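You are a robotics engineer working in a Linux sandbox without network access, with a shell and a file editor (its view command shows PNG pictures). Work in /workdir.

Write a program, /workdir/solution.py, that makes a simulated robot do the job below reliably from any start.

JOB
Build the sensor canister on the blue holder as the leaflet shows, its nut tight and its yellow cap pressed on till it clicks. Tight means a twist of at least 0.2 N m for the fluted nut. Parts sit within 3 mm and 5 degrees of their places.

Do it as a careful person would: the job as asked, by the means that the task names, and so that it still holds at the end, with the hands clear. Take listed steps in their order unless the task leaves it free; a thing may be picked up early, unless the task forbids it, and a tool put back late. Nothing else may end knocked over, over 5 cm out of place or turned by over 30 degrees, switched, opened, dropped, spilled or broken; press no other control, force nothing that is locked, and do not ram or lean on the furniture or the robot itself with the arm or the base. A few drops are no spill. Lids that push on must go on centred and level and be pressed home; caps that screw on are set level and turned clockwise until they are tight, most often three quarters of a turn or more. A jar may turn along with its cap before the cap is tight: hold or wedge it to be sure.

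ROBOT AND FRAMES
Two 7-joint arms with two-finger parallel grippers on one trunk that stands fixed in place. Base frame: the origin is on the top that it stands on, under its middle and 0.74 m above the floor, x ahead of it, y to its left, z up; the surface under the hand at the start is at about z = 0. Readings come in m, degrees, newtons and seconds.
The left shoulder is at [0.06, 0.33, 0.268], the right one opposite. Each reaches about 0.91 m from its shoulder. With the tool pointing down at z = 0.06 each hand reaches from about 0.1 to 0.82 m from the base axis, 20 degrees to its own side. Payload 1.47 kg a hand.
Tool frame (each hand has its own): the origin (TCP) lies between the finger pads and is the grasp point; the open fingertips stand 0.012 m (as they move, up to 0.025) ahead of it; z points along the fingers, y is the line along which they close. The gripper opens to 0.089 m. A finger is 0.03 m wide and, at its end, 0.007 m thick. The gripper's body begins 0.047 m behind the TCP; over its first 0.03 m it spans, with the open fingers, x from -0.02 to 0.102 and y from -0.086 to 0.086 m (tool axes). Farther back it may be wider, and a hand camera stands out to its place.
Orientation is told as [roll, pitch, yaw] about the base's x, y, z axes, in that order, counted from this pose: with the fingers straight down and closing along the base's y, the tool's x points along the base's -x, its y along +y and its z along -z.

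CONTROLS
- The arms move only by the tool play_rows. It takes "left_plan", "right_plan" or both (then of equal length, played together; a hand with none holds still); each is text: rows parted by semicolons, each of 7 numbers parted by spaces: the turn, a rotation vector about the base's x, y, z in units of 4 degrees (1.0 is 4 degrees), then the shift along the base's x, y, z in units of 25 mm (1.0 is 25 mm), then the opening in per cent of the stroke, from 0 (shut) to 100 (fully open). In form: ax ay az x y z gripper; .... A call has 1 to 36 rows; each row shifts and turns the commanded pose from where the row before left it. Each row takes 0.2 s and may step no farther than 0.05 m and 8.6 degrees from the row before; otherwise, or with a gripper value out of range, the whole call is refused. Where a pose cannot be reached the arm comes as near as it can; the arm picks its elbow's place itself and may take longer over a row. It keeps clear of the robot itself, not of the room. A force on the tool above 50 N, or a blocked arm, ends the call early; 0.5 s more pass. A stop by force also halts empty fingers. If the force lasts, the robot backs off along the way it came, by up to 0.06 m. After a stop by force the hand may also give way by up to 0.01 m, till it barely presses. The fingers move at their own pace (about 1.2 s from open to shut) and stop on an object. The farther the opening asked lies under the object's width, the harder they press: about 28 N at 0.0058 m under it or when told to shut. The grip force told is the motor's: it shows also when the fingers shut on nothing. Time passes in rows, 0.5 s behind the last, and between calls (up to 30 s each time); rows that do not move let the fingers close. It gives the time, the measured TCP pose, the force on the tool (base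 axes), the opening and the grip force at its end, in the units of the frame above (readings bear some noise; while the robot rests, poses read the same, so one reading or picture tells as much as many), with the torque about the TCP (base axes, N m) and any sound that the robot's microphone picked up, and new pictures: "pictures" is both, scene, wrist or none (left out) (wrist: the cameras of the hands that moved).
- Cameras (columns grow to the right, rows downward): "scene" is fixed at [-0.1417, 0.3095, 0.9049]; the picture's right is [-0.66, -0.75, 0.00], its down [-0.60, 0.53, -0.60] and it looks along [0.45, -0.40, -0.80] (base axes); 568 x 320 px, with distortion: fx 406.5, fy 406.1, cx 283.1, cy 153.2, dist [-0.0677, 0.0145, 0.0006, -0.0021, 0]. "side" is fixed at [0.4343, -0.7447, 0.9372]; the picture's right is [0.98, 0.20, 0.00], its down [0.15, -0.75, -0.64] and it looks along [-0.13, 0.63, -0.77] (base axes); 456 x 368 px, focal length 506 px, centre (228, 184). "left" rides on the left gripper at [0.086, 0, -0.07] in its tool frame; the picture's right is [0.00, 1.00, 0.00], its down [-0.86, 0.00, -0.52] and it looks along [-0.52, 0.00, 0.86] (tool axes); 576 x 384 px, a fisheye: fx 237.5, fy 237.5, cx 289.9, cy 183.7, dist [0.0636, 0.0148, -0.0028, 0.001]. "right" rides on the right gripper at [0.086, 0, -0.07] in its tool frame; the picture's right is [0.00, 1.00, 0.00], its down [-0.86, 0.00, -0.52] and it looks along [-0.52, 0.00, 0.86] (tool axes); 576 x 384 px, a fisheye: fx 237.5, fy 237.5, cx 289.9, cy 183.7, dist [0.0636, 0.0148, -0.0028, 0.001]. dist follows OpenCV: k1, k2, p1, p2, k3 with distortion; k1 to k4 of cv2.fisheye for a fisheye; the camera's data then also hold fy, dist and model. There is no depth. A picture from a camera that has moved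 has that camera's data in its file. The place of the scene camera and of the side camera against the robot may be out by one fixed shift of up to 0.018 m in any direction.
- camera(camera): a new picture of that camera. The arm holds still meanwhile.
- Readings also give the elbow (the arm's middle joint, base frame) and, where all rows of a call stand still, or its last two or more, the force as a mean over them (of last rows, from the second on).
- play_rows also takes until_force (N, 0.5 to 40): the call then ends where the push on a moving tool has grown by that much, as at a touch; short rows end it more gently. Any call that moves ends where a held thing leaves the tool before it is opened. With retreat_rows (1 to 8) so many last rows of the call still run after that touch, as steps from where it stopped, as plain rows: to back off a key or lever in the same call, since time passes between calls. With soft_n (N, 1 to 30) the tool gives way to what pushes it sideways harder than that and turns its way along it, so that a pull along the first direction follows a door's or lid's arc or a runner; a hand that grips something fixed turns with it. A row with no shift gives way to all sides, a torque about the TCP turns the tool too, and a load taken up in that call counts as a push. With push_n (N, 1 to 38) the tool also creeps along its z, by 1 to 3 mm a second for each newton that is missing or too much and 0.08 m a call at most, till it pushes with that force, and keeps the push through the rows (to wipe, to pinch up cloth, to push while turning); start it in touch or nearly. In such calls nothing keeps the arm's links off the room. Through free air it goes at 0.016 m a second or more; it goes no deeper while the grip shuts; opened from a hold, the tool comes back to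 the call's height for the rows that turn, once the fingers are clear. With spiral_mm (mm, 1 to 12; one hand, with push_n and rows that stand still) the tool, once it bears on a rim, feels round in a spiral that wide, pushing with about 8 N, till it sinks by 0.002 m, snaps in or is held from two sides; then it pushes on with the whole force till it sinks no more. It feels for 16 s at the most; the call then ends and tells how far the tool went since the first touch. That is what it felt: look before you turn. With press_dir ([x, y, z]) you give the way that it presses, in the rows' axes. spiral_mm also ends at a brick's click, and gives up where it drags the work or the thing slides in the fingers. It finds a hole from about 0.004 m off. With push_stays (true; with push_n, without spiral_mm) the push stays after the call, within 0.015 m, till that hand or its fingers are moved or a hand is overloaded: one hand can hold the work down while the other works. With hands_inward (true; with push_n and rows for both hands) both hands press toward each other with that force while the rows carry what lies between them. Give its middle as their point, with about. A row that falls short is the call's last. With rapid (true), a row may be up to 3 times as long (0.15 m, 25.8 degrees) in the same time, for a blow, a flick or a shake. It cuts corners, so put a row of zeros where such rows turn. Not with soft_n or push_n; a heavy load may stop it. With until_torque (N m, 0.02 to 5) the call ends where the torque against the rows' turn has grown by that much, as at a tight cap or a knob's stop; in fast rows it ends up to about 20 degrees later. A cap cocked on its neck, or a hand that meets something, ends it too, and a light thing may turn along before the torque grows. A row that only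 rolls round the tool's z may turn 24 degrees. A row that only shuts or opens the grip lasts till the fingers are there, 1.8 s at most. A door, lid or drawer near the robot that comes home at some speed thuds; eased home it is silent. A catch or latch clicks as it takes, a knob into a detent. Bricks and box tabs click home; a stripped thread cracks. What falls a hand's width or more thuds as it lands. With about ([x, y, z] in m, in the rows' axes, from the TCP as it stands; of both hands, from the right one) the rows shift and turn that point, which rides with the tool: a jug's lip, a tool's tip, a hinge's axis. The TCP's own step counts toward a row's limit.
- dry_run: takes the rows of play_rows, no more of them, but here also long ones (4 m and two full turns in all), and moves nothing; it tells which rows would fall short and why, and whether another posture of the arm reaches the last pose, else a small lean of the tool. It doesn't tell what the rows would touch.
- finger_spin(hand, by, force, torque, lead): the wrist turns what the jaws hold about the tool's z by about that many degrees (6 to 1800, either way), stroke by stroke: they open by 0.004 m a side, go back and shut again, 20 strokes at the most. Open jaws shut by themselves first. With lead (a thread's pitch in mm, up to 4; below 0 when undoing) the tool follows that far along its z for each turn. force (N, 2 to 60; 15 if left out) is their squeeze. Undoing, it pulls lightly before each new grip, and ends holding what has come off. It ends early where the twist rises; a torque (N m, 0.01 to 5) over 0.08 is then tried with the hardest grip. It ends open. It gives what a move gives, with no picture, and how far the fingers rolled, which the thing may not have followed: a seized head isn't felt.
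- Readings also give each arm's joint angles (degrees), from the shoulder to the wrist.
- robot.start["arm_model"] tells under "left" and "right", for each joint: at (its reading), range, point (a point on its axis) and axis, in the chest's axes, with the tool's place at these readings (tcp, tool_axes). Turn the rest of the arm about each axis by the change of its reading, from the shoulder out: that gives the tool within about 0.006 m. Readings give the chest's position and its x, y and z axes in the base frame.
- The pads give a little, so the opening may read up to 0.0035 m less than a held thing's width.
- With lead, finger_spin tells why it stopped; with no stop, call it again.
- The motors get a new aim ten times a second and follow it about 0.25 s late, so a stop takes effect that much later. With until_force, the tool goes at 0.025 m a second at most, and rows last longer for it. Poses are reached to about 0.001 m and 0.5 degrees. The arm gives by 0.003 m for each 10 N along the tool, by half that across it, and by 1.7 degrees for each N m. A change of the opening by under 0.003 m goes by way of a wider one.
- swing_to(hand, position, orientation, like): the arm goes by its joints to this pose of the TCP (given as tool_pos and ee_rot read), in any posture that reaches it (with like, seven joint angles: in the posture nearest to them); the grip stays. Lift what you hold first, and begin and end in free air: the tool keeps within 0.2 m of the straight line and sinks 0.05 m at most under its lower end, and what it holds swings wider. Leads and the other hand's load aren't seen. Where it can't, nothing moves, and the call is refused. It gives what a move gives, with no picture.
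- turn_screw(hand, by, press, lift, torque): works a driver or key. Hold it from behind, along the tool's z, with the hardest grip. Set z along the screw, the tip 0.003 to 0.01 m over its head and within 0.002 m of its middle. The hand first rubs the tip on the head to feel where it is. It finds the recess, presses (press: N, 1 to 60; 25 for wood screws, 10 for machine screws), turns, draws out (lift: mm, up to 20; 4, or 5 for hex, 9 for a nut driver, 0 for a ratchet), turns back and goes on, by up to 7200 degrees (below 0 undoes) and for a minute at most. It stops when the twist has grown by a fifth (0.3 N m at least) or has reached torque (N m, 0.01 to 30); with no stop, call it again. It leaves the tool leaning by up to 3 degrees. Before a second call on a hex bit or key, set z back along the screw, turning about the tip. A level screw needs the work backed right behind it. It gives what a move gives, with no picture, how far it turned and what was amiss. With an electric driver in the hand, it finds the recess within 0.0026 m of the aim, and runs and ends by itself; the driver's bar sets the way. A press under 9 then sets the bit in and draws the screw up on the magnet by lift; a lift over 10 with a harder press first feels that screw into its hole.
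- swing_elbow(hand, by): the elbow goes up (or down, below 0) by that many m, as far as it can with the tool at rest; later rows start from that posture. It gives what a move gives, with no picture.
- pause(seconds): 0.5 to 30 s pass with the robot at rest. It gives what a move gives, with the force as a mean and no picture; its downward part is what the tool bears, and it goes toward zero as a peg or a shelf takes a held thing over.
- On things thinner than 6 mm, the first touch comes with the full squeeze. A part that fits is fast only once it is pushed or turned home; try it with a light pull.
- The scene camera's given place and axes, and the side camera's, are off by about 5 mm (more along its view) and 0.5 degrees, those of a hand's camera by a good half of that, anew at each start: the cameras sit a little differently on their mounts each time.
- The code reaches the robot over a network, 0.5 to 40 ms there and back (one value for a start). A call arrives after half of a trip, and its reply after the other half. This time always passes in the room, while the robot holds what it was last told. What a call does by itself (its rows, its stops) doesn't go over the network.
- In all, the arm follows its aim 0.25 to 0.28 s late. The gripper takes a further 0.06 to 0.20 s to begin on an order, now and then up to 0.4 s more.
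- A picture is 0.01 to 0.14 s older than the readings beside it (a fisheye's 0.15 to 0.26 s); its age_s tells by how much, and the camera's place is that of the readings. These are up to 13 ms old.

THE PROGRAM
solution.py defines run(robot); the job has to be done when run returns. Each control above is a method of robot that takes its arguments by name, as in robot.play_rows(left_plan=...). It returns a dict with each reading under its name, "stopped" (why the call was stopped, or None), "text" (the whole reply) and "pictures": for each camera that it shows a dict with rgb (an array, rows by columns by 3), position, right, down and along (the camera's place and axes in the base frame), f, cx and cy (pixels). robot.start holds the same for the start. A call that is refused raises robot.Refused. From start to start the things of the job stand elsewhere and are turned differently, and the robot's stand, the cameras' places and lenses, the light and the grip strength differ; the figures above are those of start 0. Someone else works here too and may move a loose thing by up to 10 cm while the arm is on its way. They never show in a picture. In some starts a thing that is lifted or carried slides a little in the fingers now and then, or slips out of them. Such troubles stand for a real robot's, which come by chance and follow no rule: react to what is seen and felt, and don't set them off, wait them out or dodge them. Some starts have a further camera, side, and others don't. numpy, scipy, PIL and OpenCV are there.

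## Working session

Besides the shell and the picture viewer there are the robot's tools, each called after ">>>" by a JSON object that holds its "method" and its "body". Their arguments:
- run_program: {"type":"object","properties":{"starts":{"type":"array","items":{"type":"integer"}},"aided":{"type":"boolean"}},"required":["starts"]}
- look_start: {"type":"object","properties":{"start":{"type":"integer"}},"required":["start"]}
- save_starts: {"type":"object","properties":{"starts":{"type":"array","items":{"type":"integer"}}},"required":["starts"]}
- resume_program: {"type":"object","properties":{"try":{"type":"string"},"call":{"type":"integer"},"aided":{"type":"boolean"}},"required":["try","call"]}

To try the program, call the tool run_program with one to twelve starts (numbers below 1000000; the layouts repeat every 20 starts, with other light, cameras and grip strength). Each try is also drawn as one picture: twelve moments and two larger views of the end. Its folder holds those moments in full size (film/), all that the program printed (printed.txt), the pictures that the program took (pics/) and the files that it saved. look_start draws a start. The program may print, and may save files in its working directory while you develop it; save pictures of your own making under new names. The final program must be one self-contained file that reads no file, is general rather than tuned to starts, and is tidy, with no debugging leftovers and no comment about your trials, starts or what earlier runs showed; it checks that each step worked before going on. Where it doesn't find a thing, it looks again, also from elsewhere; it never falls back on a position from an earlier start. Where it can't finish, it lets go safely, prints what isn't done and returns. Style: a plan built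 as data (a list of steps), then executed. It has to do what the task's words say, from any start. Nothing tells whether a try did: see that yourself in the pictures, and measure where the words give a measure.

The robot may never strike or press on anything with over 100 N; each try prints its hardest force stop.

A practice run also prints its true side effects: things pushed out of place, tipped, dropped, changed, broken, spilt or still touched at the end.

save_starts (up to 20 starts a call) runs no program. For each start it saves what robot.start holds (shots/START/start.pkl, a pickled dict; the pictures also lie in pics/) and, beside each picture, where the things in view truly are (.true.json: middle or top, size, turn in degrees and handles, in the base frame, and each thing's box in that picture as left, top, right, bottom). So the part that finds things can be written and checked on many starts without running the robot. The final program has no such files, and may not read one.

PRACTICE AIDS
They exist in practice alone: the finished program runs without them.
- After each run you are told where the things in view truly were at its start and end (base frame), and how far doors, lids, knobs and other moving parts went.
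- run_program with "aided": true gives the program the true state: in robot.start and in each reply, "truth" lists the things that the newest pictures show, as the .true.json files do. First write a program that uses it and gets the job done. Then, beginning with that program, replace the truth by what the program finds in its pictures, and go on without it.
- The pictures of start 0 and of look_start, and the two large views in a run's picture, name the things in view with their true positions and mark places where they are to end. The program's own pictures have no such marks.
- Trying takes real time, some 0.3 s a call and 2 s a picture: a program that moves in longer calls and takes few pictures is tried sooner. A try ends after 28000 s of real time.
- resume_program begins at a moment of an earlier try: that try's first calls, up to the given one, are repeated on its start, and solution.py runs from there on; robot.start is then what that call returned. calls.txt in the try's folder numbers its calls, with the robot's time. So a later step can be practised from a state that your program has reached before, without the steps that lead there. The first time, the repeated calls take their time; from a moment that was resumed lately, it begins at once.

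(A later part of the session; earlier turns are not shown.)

>>> {"method": "run_program", "body": {"starts": [100,101,102,103,104,105,106,107,108,109,136,137]}}

```text
start 100: the program ran to its end; ended at 633 s after 304 calls; force stops 0; side effects: none; picture: runs/032_start100/film.png
truly, at the start (base frame, m): canister foot middle [0.249, 0.117, 0.079], turned -76.0 degrees; ballast disc middle [0.44, -0.097, 0.006], turned -13.0 degrees; ballast disc middle [0.373, 0.219, 0.006], turned 161.0 degrees; nylon spacer middle [0.302, -0.057, 0.005], turned 74.0 degrees; ring battery middle [0.353, 0.287, 0.007], turned 125.0 degrees; logger board middle [0.469, -0.036, 0.006], turned 18.0 degrees; force stave middle [0.392, -0.2, 0.054], turned -90.0 degrees; force stave middle [0.392, -0.255, 0.054], turned -90.0 degrees; force stave middle [0.392, -0.31, 0.054], turned -90.0 degrees; force stave middle [0.452, -0.2, 0.054], turned -90.0 degrees; force stave middle [0.452, -0.255, 0.054], turned -90.0 degrees; force stave middle [0.452, -0.31, 0.054], turned -90.0 degrees; canister lid middle [0.275, -0.156, 0.012], turned 41.0 degrees; fluted nut middle [0.295, 0.027, 0.008], turned 121.0 degrees; marker cap middle [0.22, -0.243, 0.008], turned -171.0 degrees; tennis ball middle [0.357, -0.492, 0.037], turned -121.0 degrees
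truly, at the end (base frame, m): canister foot middle [0.357, -0.05, 0.085], turned -90.0 degrees; ballast disc middle [0.357, -0.05, 0.04], turned -19.0 degrees; ballast disc middle [0.357, -0.05, 0.052], turned 79.0 degrees; nylon spacer middle [0.357, -0.05, 0.063], turned 69.0 degrees; ring battery middle [0.357, -0.05, 0.075], turned 123.0 degrees; logger board middle [0.357, -0.05, 0.088], turned 12.0 degrees; force stave middle [0.37, -0.028, 0.068], turned 149.0 degrees; force stave middle [0.37, -0.072, 0.068], turned 30.0 degrees; force stave middle [0.383, -0.05, 0.068], turned 90.0 degrees; force stave middle [0.345, -0.027, 0.068], turned -151.0 degrees; force stave middle [0.332, -0.049, 0.068], turned -90.0 degrees; force stave middle [0.344, -0.072, 0.068], turned -30.0 degrees; canister lid middle [0.358, -0.05, 0.122], turned 52.0 degrees; fluted nut middle [0.357, -0.05, 0.142], turned 89.0 degrees; marker cap middle [0.357, -0.05, 0.163], turned -162.0 degrees; leaflet middle [0.617, -0.153, 0.133], turned -91.0 degrees
thread on the second ballast disc: the ballast disc is no longer where it was
The canister is built.

start 101: the program ran to its end; ended at 599 s after 279 calls; force stops 0; side effects: none; picture: runs/032_start101/film.png
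truly, at the start (base frame, m): canister foot middle [0.223, 0.166, 0.079], turned -102.0 degrees; ballast disc middle [0.418, 0.145, 0.006], turned -162.0 degrees; ballast disc middle [0.414, 0.051, 0.006], turned -145.0 degrees; nylon spacer middle [0.249, 0.041, 0.005], turned -154.0 degrees; ring battery middle [0.307, 0.169, 0.007], turned -68.0 degrees; logger board middle [0.273, -0.03, 0.006], turned 29.0 degrees; force stave middle [0.392, -0.15, 0.054], turned -90.0 degrees; force stave middle [0.392, -0.205, 0.054], turned -90.0 degrees; force stave middle [0.392, -0.26, 0.054], turned -90.0 degrees; force stave middle [0.452, -0.15, 0.054], turned -90.0 degrees; force stave middle [0.452, -0.205, 0.054], turned -90.0 degrees; force stave middle [0.452, -0.26, 0.054], turned -90.0 degrees; canister lid middle [0.288, -0.308, 0.012], turned 151.0 degrees; fluted nut middle [0.208, -0.33, 0.008], turned 18.0 degrees; marker cap middle [0.232, -0.217, 0.008], turned 7.0 degrees; leaflet middle [0.619, 0.044, 0.133], turned -91.0 degrees
truly, at the end (base frame, m): canister foot middle [0.357, 0.0, 0.085], turned -152.0 degrees; ballast disc middle [0.357, -0.001, 0.04], turned -167.0 degrees; ballast disc middle [0.357, 0.0, 0.052], turned -145.0 degrees; nylon spacer middle [0.357, 0.0, 0.063], turned -163.0 degrees; ring battery middle [0.357, 0.0, 0.075], turned -71.0 degrees; logger board middle [0.357, -0.001, 0.088], turned 25.0 degrees; force stave middle [0.382, -0.001, 0.068], turned 88.0 degrees; force stave middle [0.369, -0.022, 0.068], turned 28.0 degrees; force stave middle [0.343, -0.022, 0.068], turned -32.0 degrees; force stave middle [0.345, 0.023, 0.068], turned -152.0 degrees; force stave middle [0.331, 0.001, 0.068], turned -93.0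 degrees; force stave middle [0.37, 0.022, 0.068], turned 148.0 degrees; canister lid middle [0.356, 0.0, 0.122], turned 155.0 degrees; fluted nut middle [0.357, 0.0, 0.142], turned -11.0 degrees; marker cap middle [0.357, 0.0, 0.163], turned 10.0 degrees; leaflet middle [0.619, 0.044, 0.133], turned -91.0 degrees
The canister is built.

start 102: the program ran to its end; ended at 571 s after 279 calls; force stops 0; side effects: none; picture: runs/032_start102/film.png
truly, at the start (base frame, m): canister foot middle [0.209, -0.03, 0.079], turned -70.0 degrees; ballast disc middle [0.364, 0.076, 0.006], turned 13.0 degrees; ballast disc middle [0.291, 0.215, 0.006], turned -37.0 degrees; nylon spacer middle [0.183, 0.127, 0.005], turned -40.0 degrees; ring battery middle [0.532, 0.192, 0.007], turned -3.0 degrees; logger board middle [0.372, -0.073, 0.006], turned 118.0 degrees; force stave middle [0.342, -0.25, 0.054], turned -90.0 degrees; force stave middle [0.342, -0.305, 0.054], turned -90.0 degrees; force stave middle [0.342, -0.36, 0.054], turned -90.0 degrees; force stave middle [0.402, -0.25, 0.054], turned -90.0 degrees; force stave middle [0.402, -0.305, 0.054], turned -90.0 degrees; force stave middle [0.402, -0.36, 0.054], turned -90.0 degrees; canister lid middle [0.229, -0.415, 0.012], turned 28.0 degrees; fluted nut middle [0.209, -0.225, 0.008], turned 119.0 degrees; marker cap middle [0.427, -0.161, 0.008], turned -110.0 degrees; leaflet middle [0.574, -0.095, 0.133], turned -89.0 degrees
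truly, at the end (base frame, m): canister foot middle [0.307, -0.1, 0.085], turned -92.0 degrees; ballast disc middle [0.307, -0.1, 0.04], turned 13.0 degrees; ballast disc middle [0.307, -0.1, 0.052], turned -41.0 degrees; nylon spacer middle [0.307, -0.1, 0.063], turned -59.0 degrees; ring battery middle [0.307, -0.1, 0.075], turned -5.0 degrees; logger board middle [0.307, -0.1, 0.088], turned 114.0 degrees; force stave middle [0.321, -0.078, 0.068], turned 146.0 degrees; force stave middle [0.319, -0.123, 0.068], turned 27.0 degrees; force stave middle [0.333, -0.101, 0.068], turned 87.0 degrees; force stave middle [0.295, -0.077, 0.068], turned -153.0 degrees; force stave middle [0.293, -0.122, 0.068], turned -33.0 degrees; force stave middle [0.281, -0.099, 0.068], turned -93.0 degrees; canister lid middle [0.308, -0.1, 0.122], turned 26.0 degrees; fluted nut middle [0.307, -0.1, 0.142], turned 88.0 degrees; marker cap middle [0.307, -0.1, 0.163], turned -116.0 degrees; leaflet middle [0.574, -0.095, 0.133], turned -89.0 degrees
The canister is built.

start 103: the program ran to its end; ended at 641 s after 282 calls; force stops 0; side effects: none; picture: runs/032_start103/film.png
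truly, at the start (base frame, m): canister foot middle [0.415, 0.118, 0.079], turned -159.0 degrees; ballast disc middle [0.417, 0.0, 0.006], turned 49.0 degrees; ballast disc middle [0.279, 0.15, 0.006], turned 150.0 degrees; nylon spacer middle [0.419, -0.114, 0.005], turned 36.0 degrees; ring battery middle [0.349, 0.324, 0.007], turned -32.0 degrees; logger board middle [0.181, 0.033, 0.006], turned -18.0 degrees; force stave middle [0.392, -0.2, 0.054], turned -90.0 degrees; force stave middle [0.392, -0.255, 0.054], turned -90.0 degrees; force stave middle [0.392, -0.31, 0.054], turned -90.0 degrees; force stave middle [0.452, -0.2, 0.054], turned -90.0 degrees; force stave middle [0.452, -0.255, 0.054], turned -90.0 degrees; force stave middle [0.452, -0.31, 0.054], turned -90.0 degrees; canister lid middle [0.272, -0.394, 0.012], turned 141.0 degrees; fluted nut middle [0.085, -0.22, 0.008], turned -43.0 degrees; marker cap middle [0.192, -0.207, 0.008], turned -42.0 degrees; leaflet middle [0.612, -0.01, 0.133], turned -91.0 degrees
truly, at the end (base frame, m): canister foot middle [0.357, -0.05, 0.085], turned 148.0 degrees; ballast disc middle [0.357, -0.05, 0.052], turned 45.0 degrees; ballast disc middle [0.357, -0.05, 0.04], turned 148.0 degrees; nylon spacer middle [0.357, -0.05, 0.063], turned 31.0 degrees; ring battery middle [0.357, -0.05, 0.075], turned -34.0 degrees; logger board middle [0.357, -0.05, 0.088], turned -20.0 degrees; force stave middle [0.371, -0.028, 0.068], turned 148.0 degrees; force stave middle [0.369, -0.073, 0.068], turned 28.0 degrees; force stave middle [0.383, -0.051, 0.068], turned 88.0 degrees; force stave middle [0.345, -0.027, 0.068], turned -152.0 degrees; force stave middle [0.331, -0.049, 0.068], turned -92.0 degrees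; force stave middle [0.344, -0.071, 0.068], turned -32.0 degrees; canister lid middle [0.357, -0.05, 0.122], turned 132.0 degrees; fluted nut middle [0.357, -0.05, 0.142], turned -80.0 degrees; marker cap middle [0.357, -0.05, 0.163], turned -40.0 degrees; leaflet middle [0.612, -0.01, 0.133], turned -91.0 degrees
The canister is built.

start 104: the program ran to its end; ended at 605 s after 282 calls; force stops 0; side effects: none; picture: runs/032_start104/film.png
truly, at the start (base frame, m): canister foot middle [0.384, 0.285, 0.079], turned -74.0 degrees; ballast disc middle [0.094, 0.117, 0.006], turned 170.0 degrees; ballast disc middle [0.367, 0.068, 0.006], turned -42.0 degrees; nylon spacer middle [0.357, 0.134, 0.005], turned 160.0 degrees; ring battery middle [0.26, -0.077, 0.007], turned -148.0 degrees; logger board middle [0.22, 0.021, 0.006], turned 33.0 degrees; force stave middle [0.392, -0.2, 0.054], turned -90.0 degrees; force stave middle [0.392, -0.255, 0.054], turned -90.0 degrees; force stave middle [0.392, -0.31, 0.054], turned -90.0 degrees; force stave middle [0.452, -0.2, 0.054], turned -90.0 degrees; force stave middle [0.452, -0.255, 0.054], turned -90.0 degrees; force stave middle [0.452, -0.31, 0.054], turned -90.0 degrees; canister lid middle [0.436, -0.05, 0.012], turned 66.0 degrees; fluted nut middle [0.342, -0.158, 0.008], turned 136.0 degrees; marker cap middle [0.324, -0.342, 0.008], turned 147.0 degrees; leaflet middle [0.619, -0.111, 0.133], turned -91.0 degrees
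truly, at the end (base frame, m): canister foot middle [0.357, -0.05, 0.085], turned -92.0 degrees; ballast disc middle [0.357, -0.05, 0.04], turned 173.0 degrees; ballast disc middle [0.357, -0.051, 0.052], turned -44.0 degrees; nylon spacer middle [0.357, -0.05, 0.063], turned 160.0 degrees; ring battery middle [0.357, -0.051, 0.075], turned -140.0 degrees; logger board middle [0.357, -0.051, 0.088], turned 31.0 degrees; force stave middle [0.371, -0.029, 0.068], turned 148.0 degrees; force stave middle [0.369, -0.073, 0.068], turned 27.0 degrees; force stave middle [0.383, -0.051, 0.068], turned 88.0 degrees; force stave middle [0.345, -0.027, 0.068], turned -153.0 degrees; force stave middle [0.331, -0.049, 0.068], turned -92.0 degrees; force stave middle [0.343, -0.072, 0.068], turned -32.0 degrees; canister lid middle [0.357, -0.05, 0.122], turned 71.0 degrees; fluted nut middle [0.357, -0.05, 0.142], turned 92.0 degrees; marker cap middle [0.357, -0.05, 0.163], turned 159.0 degrees; leaflet middle [0.619, -0.111, 0.133], turned -91.0 degrees
The canister is built.

start 105: the program ran to its end; ended at 652 s after 284 calls; force stops 0; side effects: none; picture: runs/032_start105/film.png
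truly, at the start (base frame, m): canister foot middle [0.11, -0.201, 0.079], turned 115.0 degrees; ballast disc middle [0.192, -0.015, 0.006], turned -54.0 degrees; ballast disc middle [0.285, -0.325, 0.006], turned 136.0 degrees; nylon spacer middle [0.247, 0.104, 0.005], turned -107.0 degrees; ring battery middle [0.484, -0.315, 0.007], turned 90.0 degrees; logger board middle [0.275, -0.042, 0.006], turned -5.0 degrees; force stave middle [0.56, -0.288, 0.054], turned -45.0 degrees; force stave middle [0.599, -0.327, 0.054], turned -45.0 degrees; force stave middle [0.638, -0.366, 0.054], turned -45.0 degrees; force stave middle [0.602, -0.246, 0.054], turned -45.0 degrees; force stave middle [0.641, -0.285, 0.054], turned -45.0 degrees; force stave middle [0.68, -0.324, 0.054], turned -45.0 degrees; canister lid middle [0.493, -0.585, 0.012], turned -96.0 degrees; fluted nut middle [0.405, -0.297, 0.008], turned -58.0 degrees; marker cap middle [0.506, -0.206, 0.008], turned -74.0 degrees; leaflet middle [0.626, -0.01, 0.133], turned -45.0 degrees
truly, at the end (base frame, m): canister foot middle [0.429, -0.207, 0.085], turned 132.0 degrees; ballast disc middle [0.429, -0.207, 0.052], turned -61.0 degrees; ballast disc middle [0.429, -0.208, 0.04], turned 136.0 degrees; nylon spacer middle [0.429, -0.207, 0.063], turned -108.0 degrees; ring battery middle [0.429, -0.207, 0.075], turned 89.0 degrees; logger board middle [0.429, -0.207, 0.088], turned -12.0 degrees; force stave middle [0.435, -0.233, 0.068], turned 12.0 degrees; force stave middle [0.454, -0.215, 0.068], turned 72.0 degrees; force stave middle [0.423, -0.182, 0.068], turned -168.0 degrees; force stave middle [0.448, -0.19, 0.068], turned 132.0 degrees; force stave middle [0.411, -0.224, 0.068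], turned -48.0 degrees; force stave middle [0.404, -0.199, 0.068], turned -108.0 degrees; canister lid middle [0.429, -0.208, 0.122], turned -101.0 degrees; fluted nut middle [0.429, -0.207, 0.142], turned -94.0 degrees; marker cap middle [0.429, -0.207, 0.163], turned -75.0 degrees; leaflet middle [0.626, -0.01, 0.133], turned -45.0 degrees
The canister is built.

start 106: the program ran to its end; ended at 560 s after 281 calls; force stops 0; side effects: none; picture: runs/032_start106/film.png
truly, at the start (base frame, m): canister foot middle [0.206, 0.297, 0.079], turned 122.0 degrees; ballast disc middle [0.437, 0.003, 0.006], turned -79.0 degrees; ballast disc middle [0.292, 0.136, 0.006], turned 84.0 degrees; nylon spacer middle [0.395, 0.097, 0.005], turned 35.0 degrees; ring battery middle [0.446, -0.066, 0.007], turned 179.0 degrees; logger board middle [0.254, 0.048, 0.006], turned 65.0 degrees; force stave middle [0.392, -0.15, 0.054], turned -90.0 degrees; force stave middle [0.392, -0.205, 0.054], turned -90.0 degrees; force stave middle [0.392, -0.26, 0.054], turned -90.0 degrees; force stave middle [0.452, -0.15, 0.054], turned -90.0 degrees; force stave middle [0.452, -0.205, 0.054], turned -90.0 degrees; force stave middle [0.452, -0.26, 0.054], turned -90.0 degrees; canister lid middle [0.147, 0.001, 0.012], turned 95.0 degrees; fluted nut middle [0.229, -0.081, 0.008], turned 126.0 degrees; marker cap middle [0.461, -0.317, 0.008], turned 95.0 degrees; leaflet middle [0.599, -0.057, 0.133], turned -87.0 degrees
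truly, at the end (base frame, m): canister foot middle [0.357, 0.0, 0.085], turned 90.0 degrees; ballast disc middle [0.357, 0.0, 0.052], turned -77.0 degrees; ballast disc middle [0.357, 0.0, 0.04], turned 84.0 degrees; nylon spacer middle [0.357, 0.0, 0.063], turned 38.0 degrees; ring battery middle [0.357, 0.0, 0.075], turned -177.0 degrees; logger board middle [0.357, 0.0, 0.088], turned 72.0 degrees; force stave middle [0.344, -0.023, 0.068], turned -31.0 degrees; force stave middle [0.37, -0.023, 0.068], turned 29.0 degrees; force stave middle [0.371, 0.022, 0.068], turned 149.0 degrees; force stave middle [0.344, 0.023, 0.068], turned -151.0 degrees; force stave middle [0.332, 0.0, 0.068], turned -90.0 degrees; force stave middle [0.382, 0.0, 0.068], turned 89.0 degrees; canister lid middle [0.357, 0.0, 0.122], turned 105.0 degrees; fluted nut middle [0.357, 0.0, 0.142], turned 96.0 degrees; marker cap middle [0.357, 0.0, 0.163], turned 70.0 degrees; leaflet middle [0.599, -0.057, 0.133], turned -87.0 degrees
The canister is built.

start 107: the program ran to its end; ended at 619 s after 283 calls; force stops 0; side effects: none; picture: runs/032_start107/film.png
truly, at the start (base frame, m): canister foot middle [0.46, -0.134, 0.079], turned 178.0 degrees; ballast disc middle [0.292, -0.118, 0.006], turned 80.0 degrees; ballast disc middle [0.364, -0.296, 0.006], turned -177.0 degrees; nylon spacer middle [0.362, -0.09, 0.005], turned 95.0 degrees; ring battery middle [0.228, -0.053, 0.007], turned -154.0 degrees; logger board middle [0.118, -0.016, 0.006], turned -145.0 degrees; force stave middle [0.56, -0.288, 0.054], turned -45.0 degrees; force stave middle [0.599, -0.327, 0.054], turned -45.0 degrees; force stave middle [0.638, -0.366, 0.054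], turned -45.0 degrees; force stave middle [0.602, -0.246, 0.054], turned -45.0 degrees; force stave middle [0.641, -0.285, 0.054], turned -45.0 degrees; force stave middle [0.68, -0.324, 0.054], turned -45.0 degrees; canister lid middle [0.468, -0.479, 0.012], turned 54.0 degrees; fluted nut middle [0.483, -0.319, 0.008], turned -108.0 degrees; marker cap middle [0.586, -0.458, 0.008], turned -34.0 degrees; leaflet middle [0.636, -0.045, 0.133], turned -49.0 degrees
truly, at the end (base frame, m): canister foot middle [0.429, -0.207, 0.085], turned -167.0 degrees; ballast disc middle [0.43, -0.207, 0.04], turned 120.0 degrees; ballast disc middle [0.43, -0.207, 0.052], turned 178.0 degrees; nylon spacer middle [0.43, -0.208, 0.063], turned 91.0 degrees; ring battery middle [0.429, -0.207, 0.075], turned -155.0 degrees; logger board middle [0.43, -0.207, 0.088], turned -144.0 degrees; force stave middle [0.435, -0.232, 0.068], turned 13.0 degrees; force stave middle [0.454, -0.215, 0.068], turned 73.0 degrees; force stave middle [0.424, -0.183, 0.068], turned -167.0 degrees; force stave middle [0.448, -0.19, 0.068], turned 133.0 degrees; force stave middle [0.411, -0.224, 0.068], turned -47.0 degrees; force stave middle [0.405, -0.2, 0.068], turned -107.0 degrees; canister lid middle [0.43, -0.207, 0.122], turned 61.0 degrees; fluted nut middle [0.429, -0.207, 0.142], turned -132.0 degrees; marker cap middle [0.429, -0.207, 0.163], turned -41.0 degrees; leaflet middle [0.636, -0.045, 0.133], turned -49.0 degrees
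The canister is built.

start 108: the program ran to its end; ended at 646 s after 306 calls; force stops 0; side effects: none; picture: runs/032_start108/film.png
truly, at the start (base frame, m): canister foot middle [0.205, -0.061, 0.079], turned 148.0 degrees; ballast disc middle [0.177, 0.16, 0.006], turned 113.0 degrees; ballast disc middle [0.432, -0.067, 0.006], turned 9.0 degrees; nylon spacer middle [0.441, 0.019, 0.005], turned 132.0 degrees; ring battery middle [0.326, 0.201, 0.007], turned 51.0 degrees; logger board middle [0.38, 0.066, 0.006], turned -149.0 degrees; force stave middle [0.392, -0.2, 0.054], turned -90.0 degrees; force stave middle [0.392, -0.255, 0.054], turned -90.0 degrees; force stave middle [0.392, -0.31, 0.054], turned -90.0 degrees; force stave middle [0.452, -0.2, 0.054], turned -90.0 degrees; force stave middle [0.452, -0.255, 0.054], turned -90.0 degrees; force stave middle [0.452, -0.31, 0.054], turned -90.0 degrees; canister lid middle [0.592, -0.306, 0.012], turned -29.0 degrees; fluted nut middle [0.309, 0.066, 0.008], turned 146.0 degrees; marker cap middle [0.212, -0.178, 0.008], turned -141.0 degrees; leaflet middle [0.602, 0.008, 0.133], turned -85.0 degrees
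truly, at the end (base frame, m): canister foot middle [0.357, -0.05, 0.085], turned 148.0 degrees; ballast disc middle [0.357, -0.05, 0.052], turned 4.0 degrees; nylon spacer middle [0.357, -0.051, 0.063], turned 102.0 degrees; logger board middle [0.357, -0.051, 0.088], turned -157.0 degrees; force stave middle [0.371, -0.028, 0.068], turned 147.0 degrees; force stave middle [0.369, -0.073, 0.068], turned 28.0 degrees; force stave middle [0.383, -0.051, 0.068], turned 87.0 degrees; force stave middle [0.346, -0.028, 0.068], turned -152.0 degrees; force stave middle [0.331, -0.049, 0.068], turned -92.0 degrees; force stave middle [0.343, -0.072, 0.068], turned -32.0 degrees; canister lid middle [0.357, -0.05, 0.122], turned -33.0 degrees; fluted nut middle [0.357, -0.05, 0.142], turned 108.0 degrees; marker cap middle [0.357, -0.05, 0.163], turned -134.0 degrees; thread cap middle [0.307, -0.703, 0.112], turned -90.0 degrees; tennis ball middle [0.351, -0.496, 0.037], turned -97.0 degrees; knurled nut middle [0.307, -0.703, 0.09], turned -90.0 degrees
put the cap on: the cap is no longer where it was
The canister is built.

start 109: the program ran to its end; ended at 634 s after 287 calls; force stops 0; side effects: none; picture: runs/032_start109/film.png
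truly, at the start (base frame, m): canister foot middle [0.162, 0.047, 0.079], turned 105.0 degrees; ballast disc middle [0.365, -0.108, 0.006], turned -130.0 degrees; ballast disc middle [0.12, -0.096, 0.006], turned -114.0 degrees; nylon spacer middle [0.392, 0.01, 0.005], turned 114.0 degrees; ring battery middle [0.301, 0.063, 0.007], turned -72.0 degrees; logger board middle [0.223, -0.085, 0.006], turned -132.0 degrees; force stave middle [0.342, -0.25, 0.054], turned -90.0 degrees; force stave middle [0.342, -0.305, 0.054], turned -90.0 degrees; force stave middle [0.342, -0.36, 0.054], turned -90.0 degrees; force stave middle [0.402, -0.25, 0.054], turned -90.0 degrees; force stave middle [0.402, -0.305, 0.054], turned -90.0 degrees; force stave middle [0.402, -0.36, 0.054], turned -90.0 degrees; canister lid middle [0.228, -0.26, 0.012], turned -172.0 degrees; fluted nut middle [0.195, -0.152, 0.008], turned 167.0 degrees; marker cap middle [0.452, -0.213, 0.008], turned -61.0 degrees; leaflet middle [0.586, -0.1, 0.133], turned -90.0 degrees
truly, at the end (base frame, m): canister foot middle [0.307, -0.1, 0.085], turned 88.0 degrees; ballast disc middle [0.307, -0.1, 0.04], turned -134.0 degrees; ballast disc middle [0.307, -0.1, 0.052], turned -117.0 degrees; nylon spacer middle [0.307, -0.1, 0.063], turned 108.0 degrees; ring battery middle [0.307, -0.1, 0.075], turned -78.0 degrees; logger board middle [0.307, -0.1, 0.088], turned -135.0 degrees; force stave middle [0.321, -0.078, 0.068], turned 147.0 degrees; force stave middle [0.319, -0.123, 0.068], turned 27.0 degrees; force stave middle [0.333, -0.101, 0.068], turned 87.0 degrees; force stave middle [0.295, -0.077, 0.068], turned -153.0 degrees; force stave middle [0.293, -0.122, 0.068], turned -33.0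 degrees; force stave middle [0.281, -0.099, 0.068], turned -93.0 degrees; canister lid middle [0.306, -0.1, 0.122], turned -173.0 degrees; fluted nut middle [0.307, -0.1, 0.142], turned 126.0 degrees; marker cap middle [0.307, -0.1, 0.163], turned -80.0 degrees; leaflet middle [0.586, -0.1, 0.133], turned -90.0 degrees
The canister is built.

start 136: the program ran to its end; ended at 575 s after 280 calls; force stops 0; side effects: none; picture: runs/032_start136/film.png
truly, at the start (base frame, m): canister foot middle [0.509, -0.176, 0.079], turned -3.0 degrees; ballast disc middle [0.379, 0.043, 0.006], turned -143.0 degrees; ballast disc middle [0.307, -0.001, 0.006], turned 33.0 degrees; nylon spacer middle [0.301, -0.072, 0.005], turned 128.0 degrees; ring battery middle [0.312, -0.283, 0.007], turned -6.0 degrees; logger board middle [0.428, -0.11, 0.006], turned 45.0 degrees; force stave middle [0.56, -0.288, 0.054], turned -45.0 degrees; force stave middle [0.599, -0.327, 0.054], turned -45.0 degrees; force stave middle [0.638, -0.366, 0.054], turned -45.0 degrees; force stave middle [0.602, -0.246, 0.054], turned -45.0 degrees; force stave middle [0.641, -0.285, 0.054], turned -45.0 degrees; force stave middle [0.68, -0.324, 0.054], turned -45.0 degrees; canister lid middle [0.253, -0.13, 0.012], turned 126.0 degrees; fluted nut middle [0.295, -0.435, 0.008], turned 134.0 degrees; marker cap middle [0.468, -0.378, 0.008], turned -149.0 degrees; leaflet middle [0.626, -0.01, 0.133], turned -45.0 degrees
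truly, at the end (base frame, m): canister foot middle [0.429, -0.207, 0.085], turned 13.0 degrees; ballast disc middle [0.43, -0.207, 0.052], turned -147.0 degrees; ballast disc middle [0.429, -0.207, 0.04], turned 26.0 degrees; nylon spacer middle [0.429, -0.207, 0.063], turned 133.0 degrees; ring battery middle [0.43, -0.207, 0.075], turned -14.0 degrees; logger board middle [0.429, -0.207, 0.088], turned 34.0 degrees; force stave middle [0.435, -0.232, 0.068], turned 13.0 degrees; force stave middle [0.454, -0.215, 0.068], turned 72.0 degrees; force stave middle [0.424, -0.182, 0.068], turned -167.0 degrees; force stave middle [0.448, -0.19, 0.068], turned 133.0 degrees; force stave middle [0.41, -0.225, 0.068], turned -48.0 degrees; force stave middle [0.405, -0.199, 0.068], turned -107.0 degrees; canister lid middle [0.429, -0.207, 0.122], turned 132.0 degrees; fluted nut middle [0.429, -0.207, 0.142], turned 98.0 degrees; marker cap middle [0.429, -0.207, 0.163], turned -145.0 degrees; leaflet middle [0.626, -0.01, 0.133], turned -45.0 degrees
The canister is built.

start 137: the program ran to its end; ended at 581 s after 273 calls; force stops 0; side effects: none; picture: runs/032_start137/film.png
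truly, at the start (base frame, m): canister foot middle [0.174, 0.247, 0.079], turned 90.0 degrees; ballast disc middle [0.266, 0.209, 0.006], turned 88.0 degrees; ballast disc middle [0.275, -0.011, 0.006], turned 105.0 degrees; nylon spacer middle [0.419, 0.021, 0.005], turned -86.0 degrees; ring battery middle [0.435, -0.106, 0.007], turned -104.0 degrees; logger board middle [0.406, 0.1, 0.006], turned 126.0 degrees; force stave middle [0.392, -0.2, 0.054], turned -90.0 degrees; force stave middle [0.392, -0.255, 0.054], turned -90.0 degrees; force stave middle [0.392, -0.31, 0.054], turned -90.0 degrees; force stave middle [0.452, -0.2, 0.054], turned -90.0 degrees; force stave middle [0.452, -0.255, 0.054], turned -90.0 degrees; force stave middle [0.452, -0.31, 0.054], turned -90.0 degrees; canister lid middle [0.242, -0.228, 0.012], turned -11.0 degrees; fluted nut middle [0.209, -0.055, 0.008], turned -123.0 degrees; marker cap middle [0.533, -0.381, 0.008], turned 53.0 degrees; tennis ball middle [0.307, -0.41, 0.037], turned -59.0 degrees
truly, at the end (base frame, m): canister foot middle [0.357, -0.05, 0.085], turned 88.0 degrees; ballast disc middle [0.357, -0.05, 0.052], turned 82.0 degrees; ballast disc middle [0.356, -0.05, 0.04], turned 103.0 degrees; nylon spacer middle [0.357, -0.05, 0.063], turned -83.0 degrees; ring battery middle [0.357, -0.051, 0.075], turned -105.0 degrees; logger board middle [0.357, -0.051, 0.088], turned 129.0 degrees; force stave middle [0.383, -0.051, 0.068], turned 88.0 degrees; force stave middle [0.345, -0.028, 0.068], turned -152.0 degrees; force stave middle [0.371, -0.028, 0.068], turned 148.0 degrees; force stave middle [0.332, -0.049, 0.068], turned -92.0 degrees; force stave middle [0.343, -0.073, 0.068], turned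 -32.0 degrees; force stave middle [0.369, -0.073, 0.068], turned 28.0 degrees; canister lid middle [0.357, -0.051, 0.122], turned -24.0 degrees; fluted nut middle [0.357, -0.05, 0.142], turned -160.0 degrees; marker cap middle [0.357, -0.05, 0.164], turned 55.0 degrees; leaflet middle [0.624, -0.043, 0.133], turned -89.0 degrees
The canister is built.
```

View /workdir/runs/032_start108/film.png

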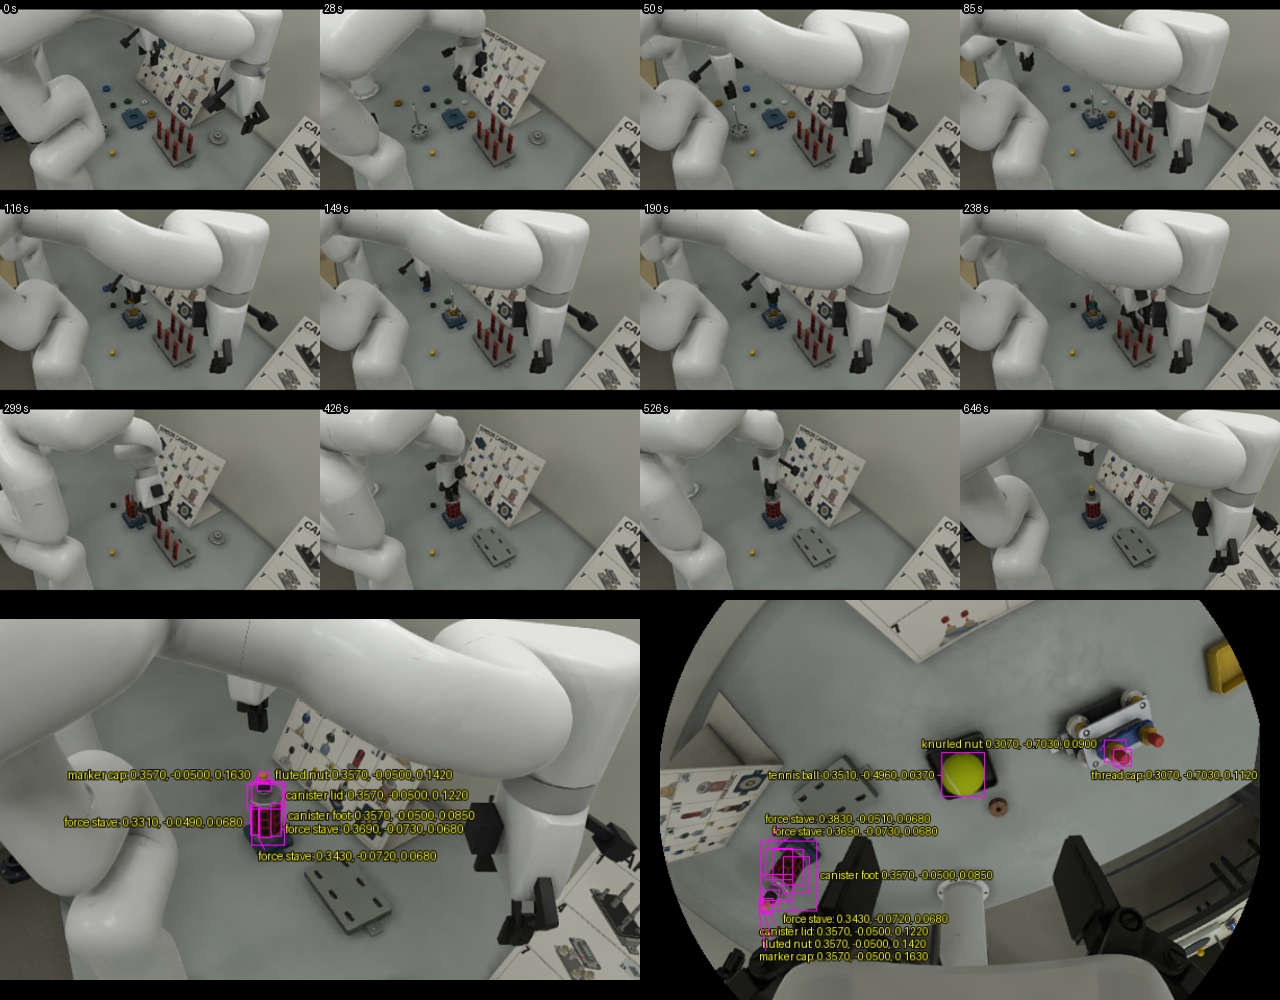

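```bash
cd /workdir; md5sum solution.py
```

```text
3992f61665ecaa4bdf66143dda7a850f  solution.py
```

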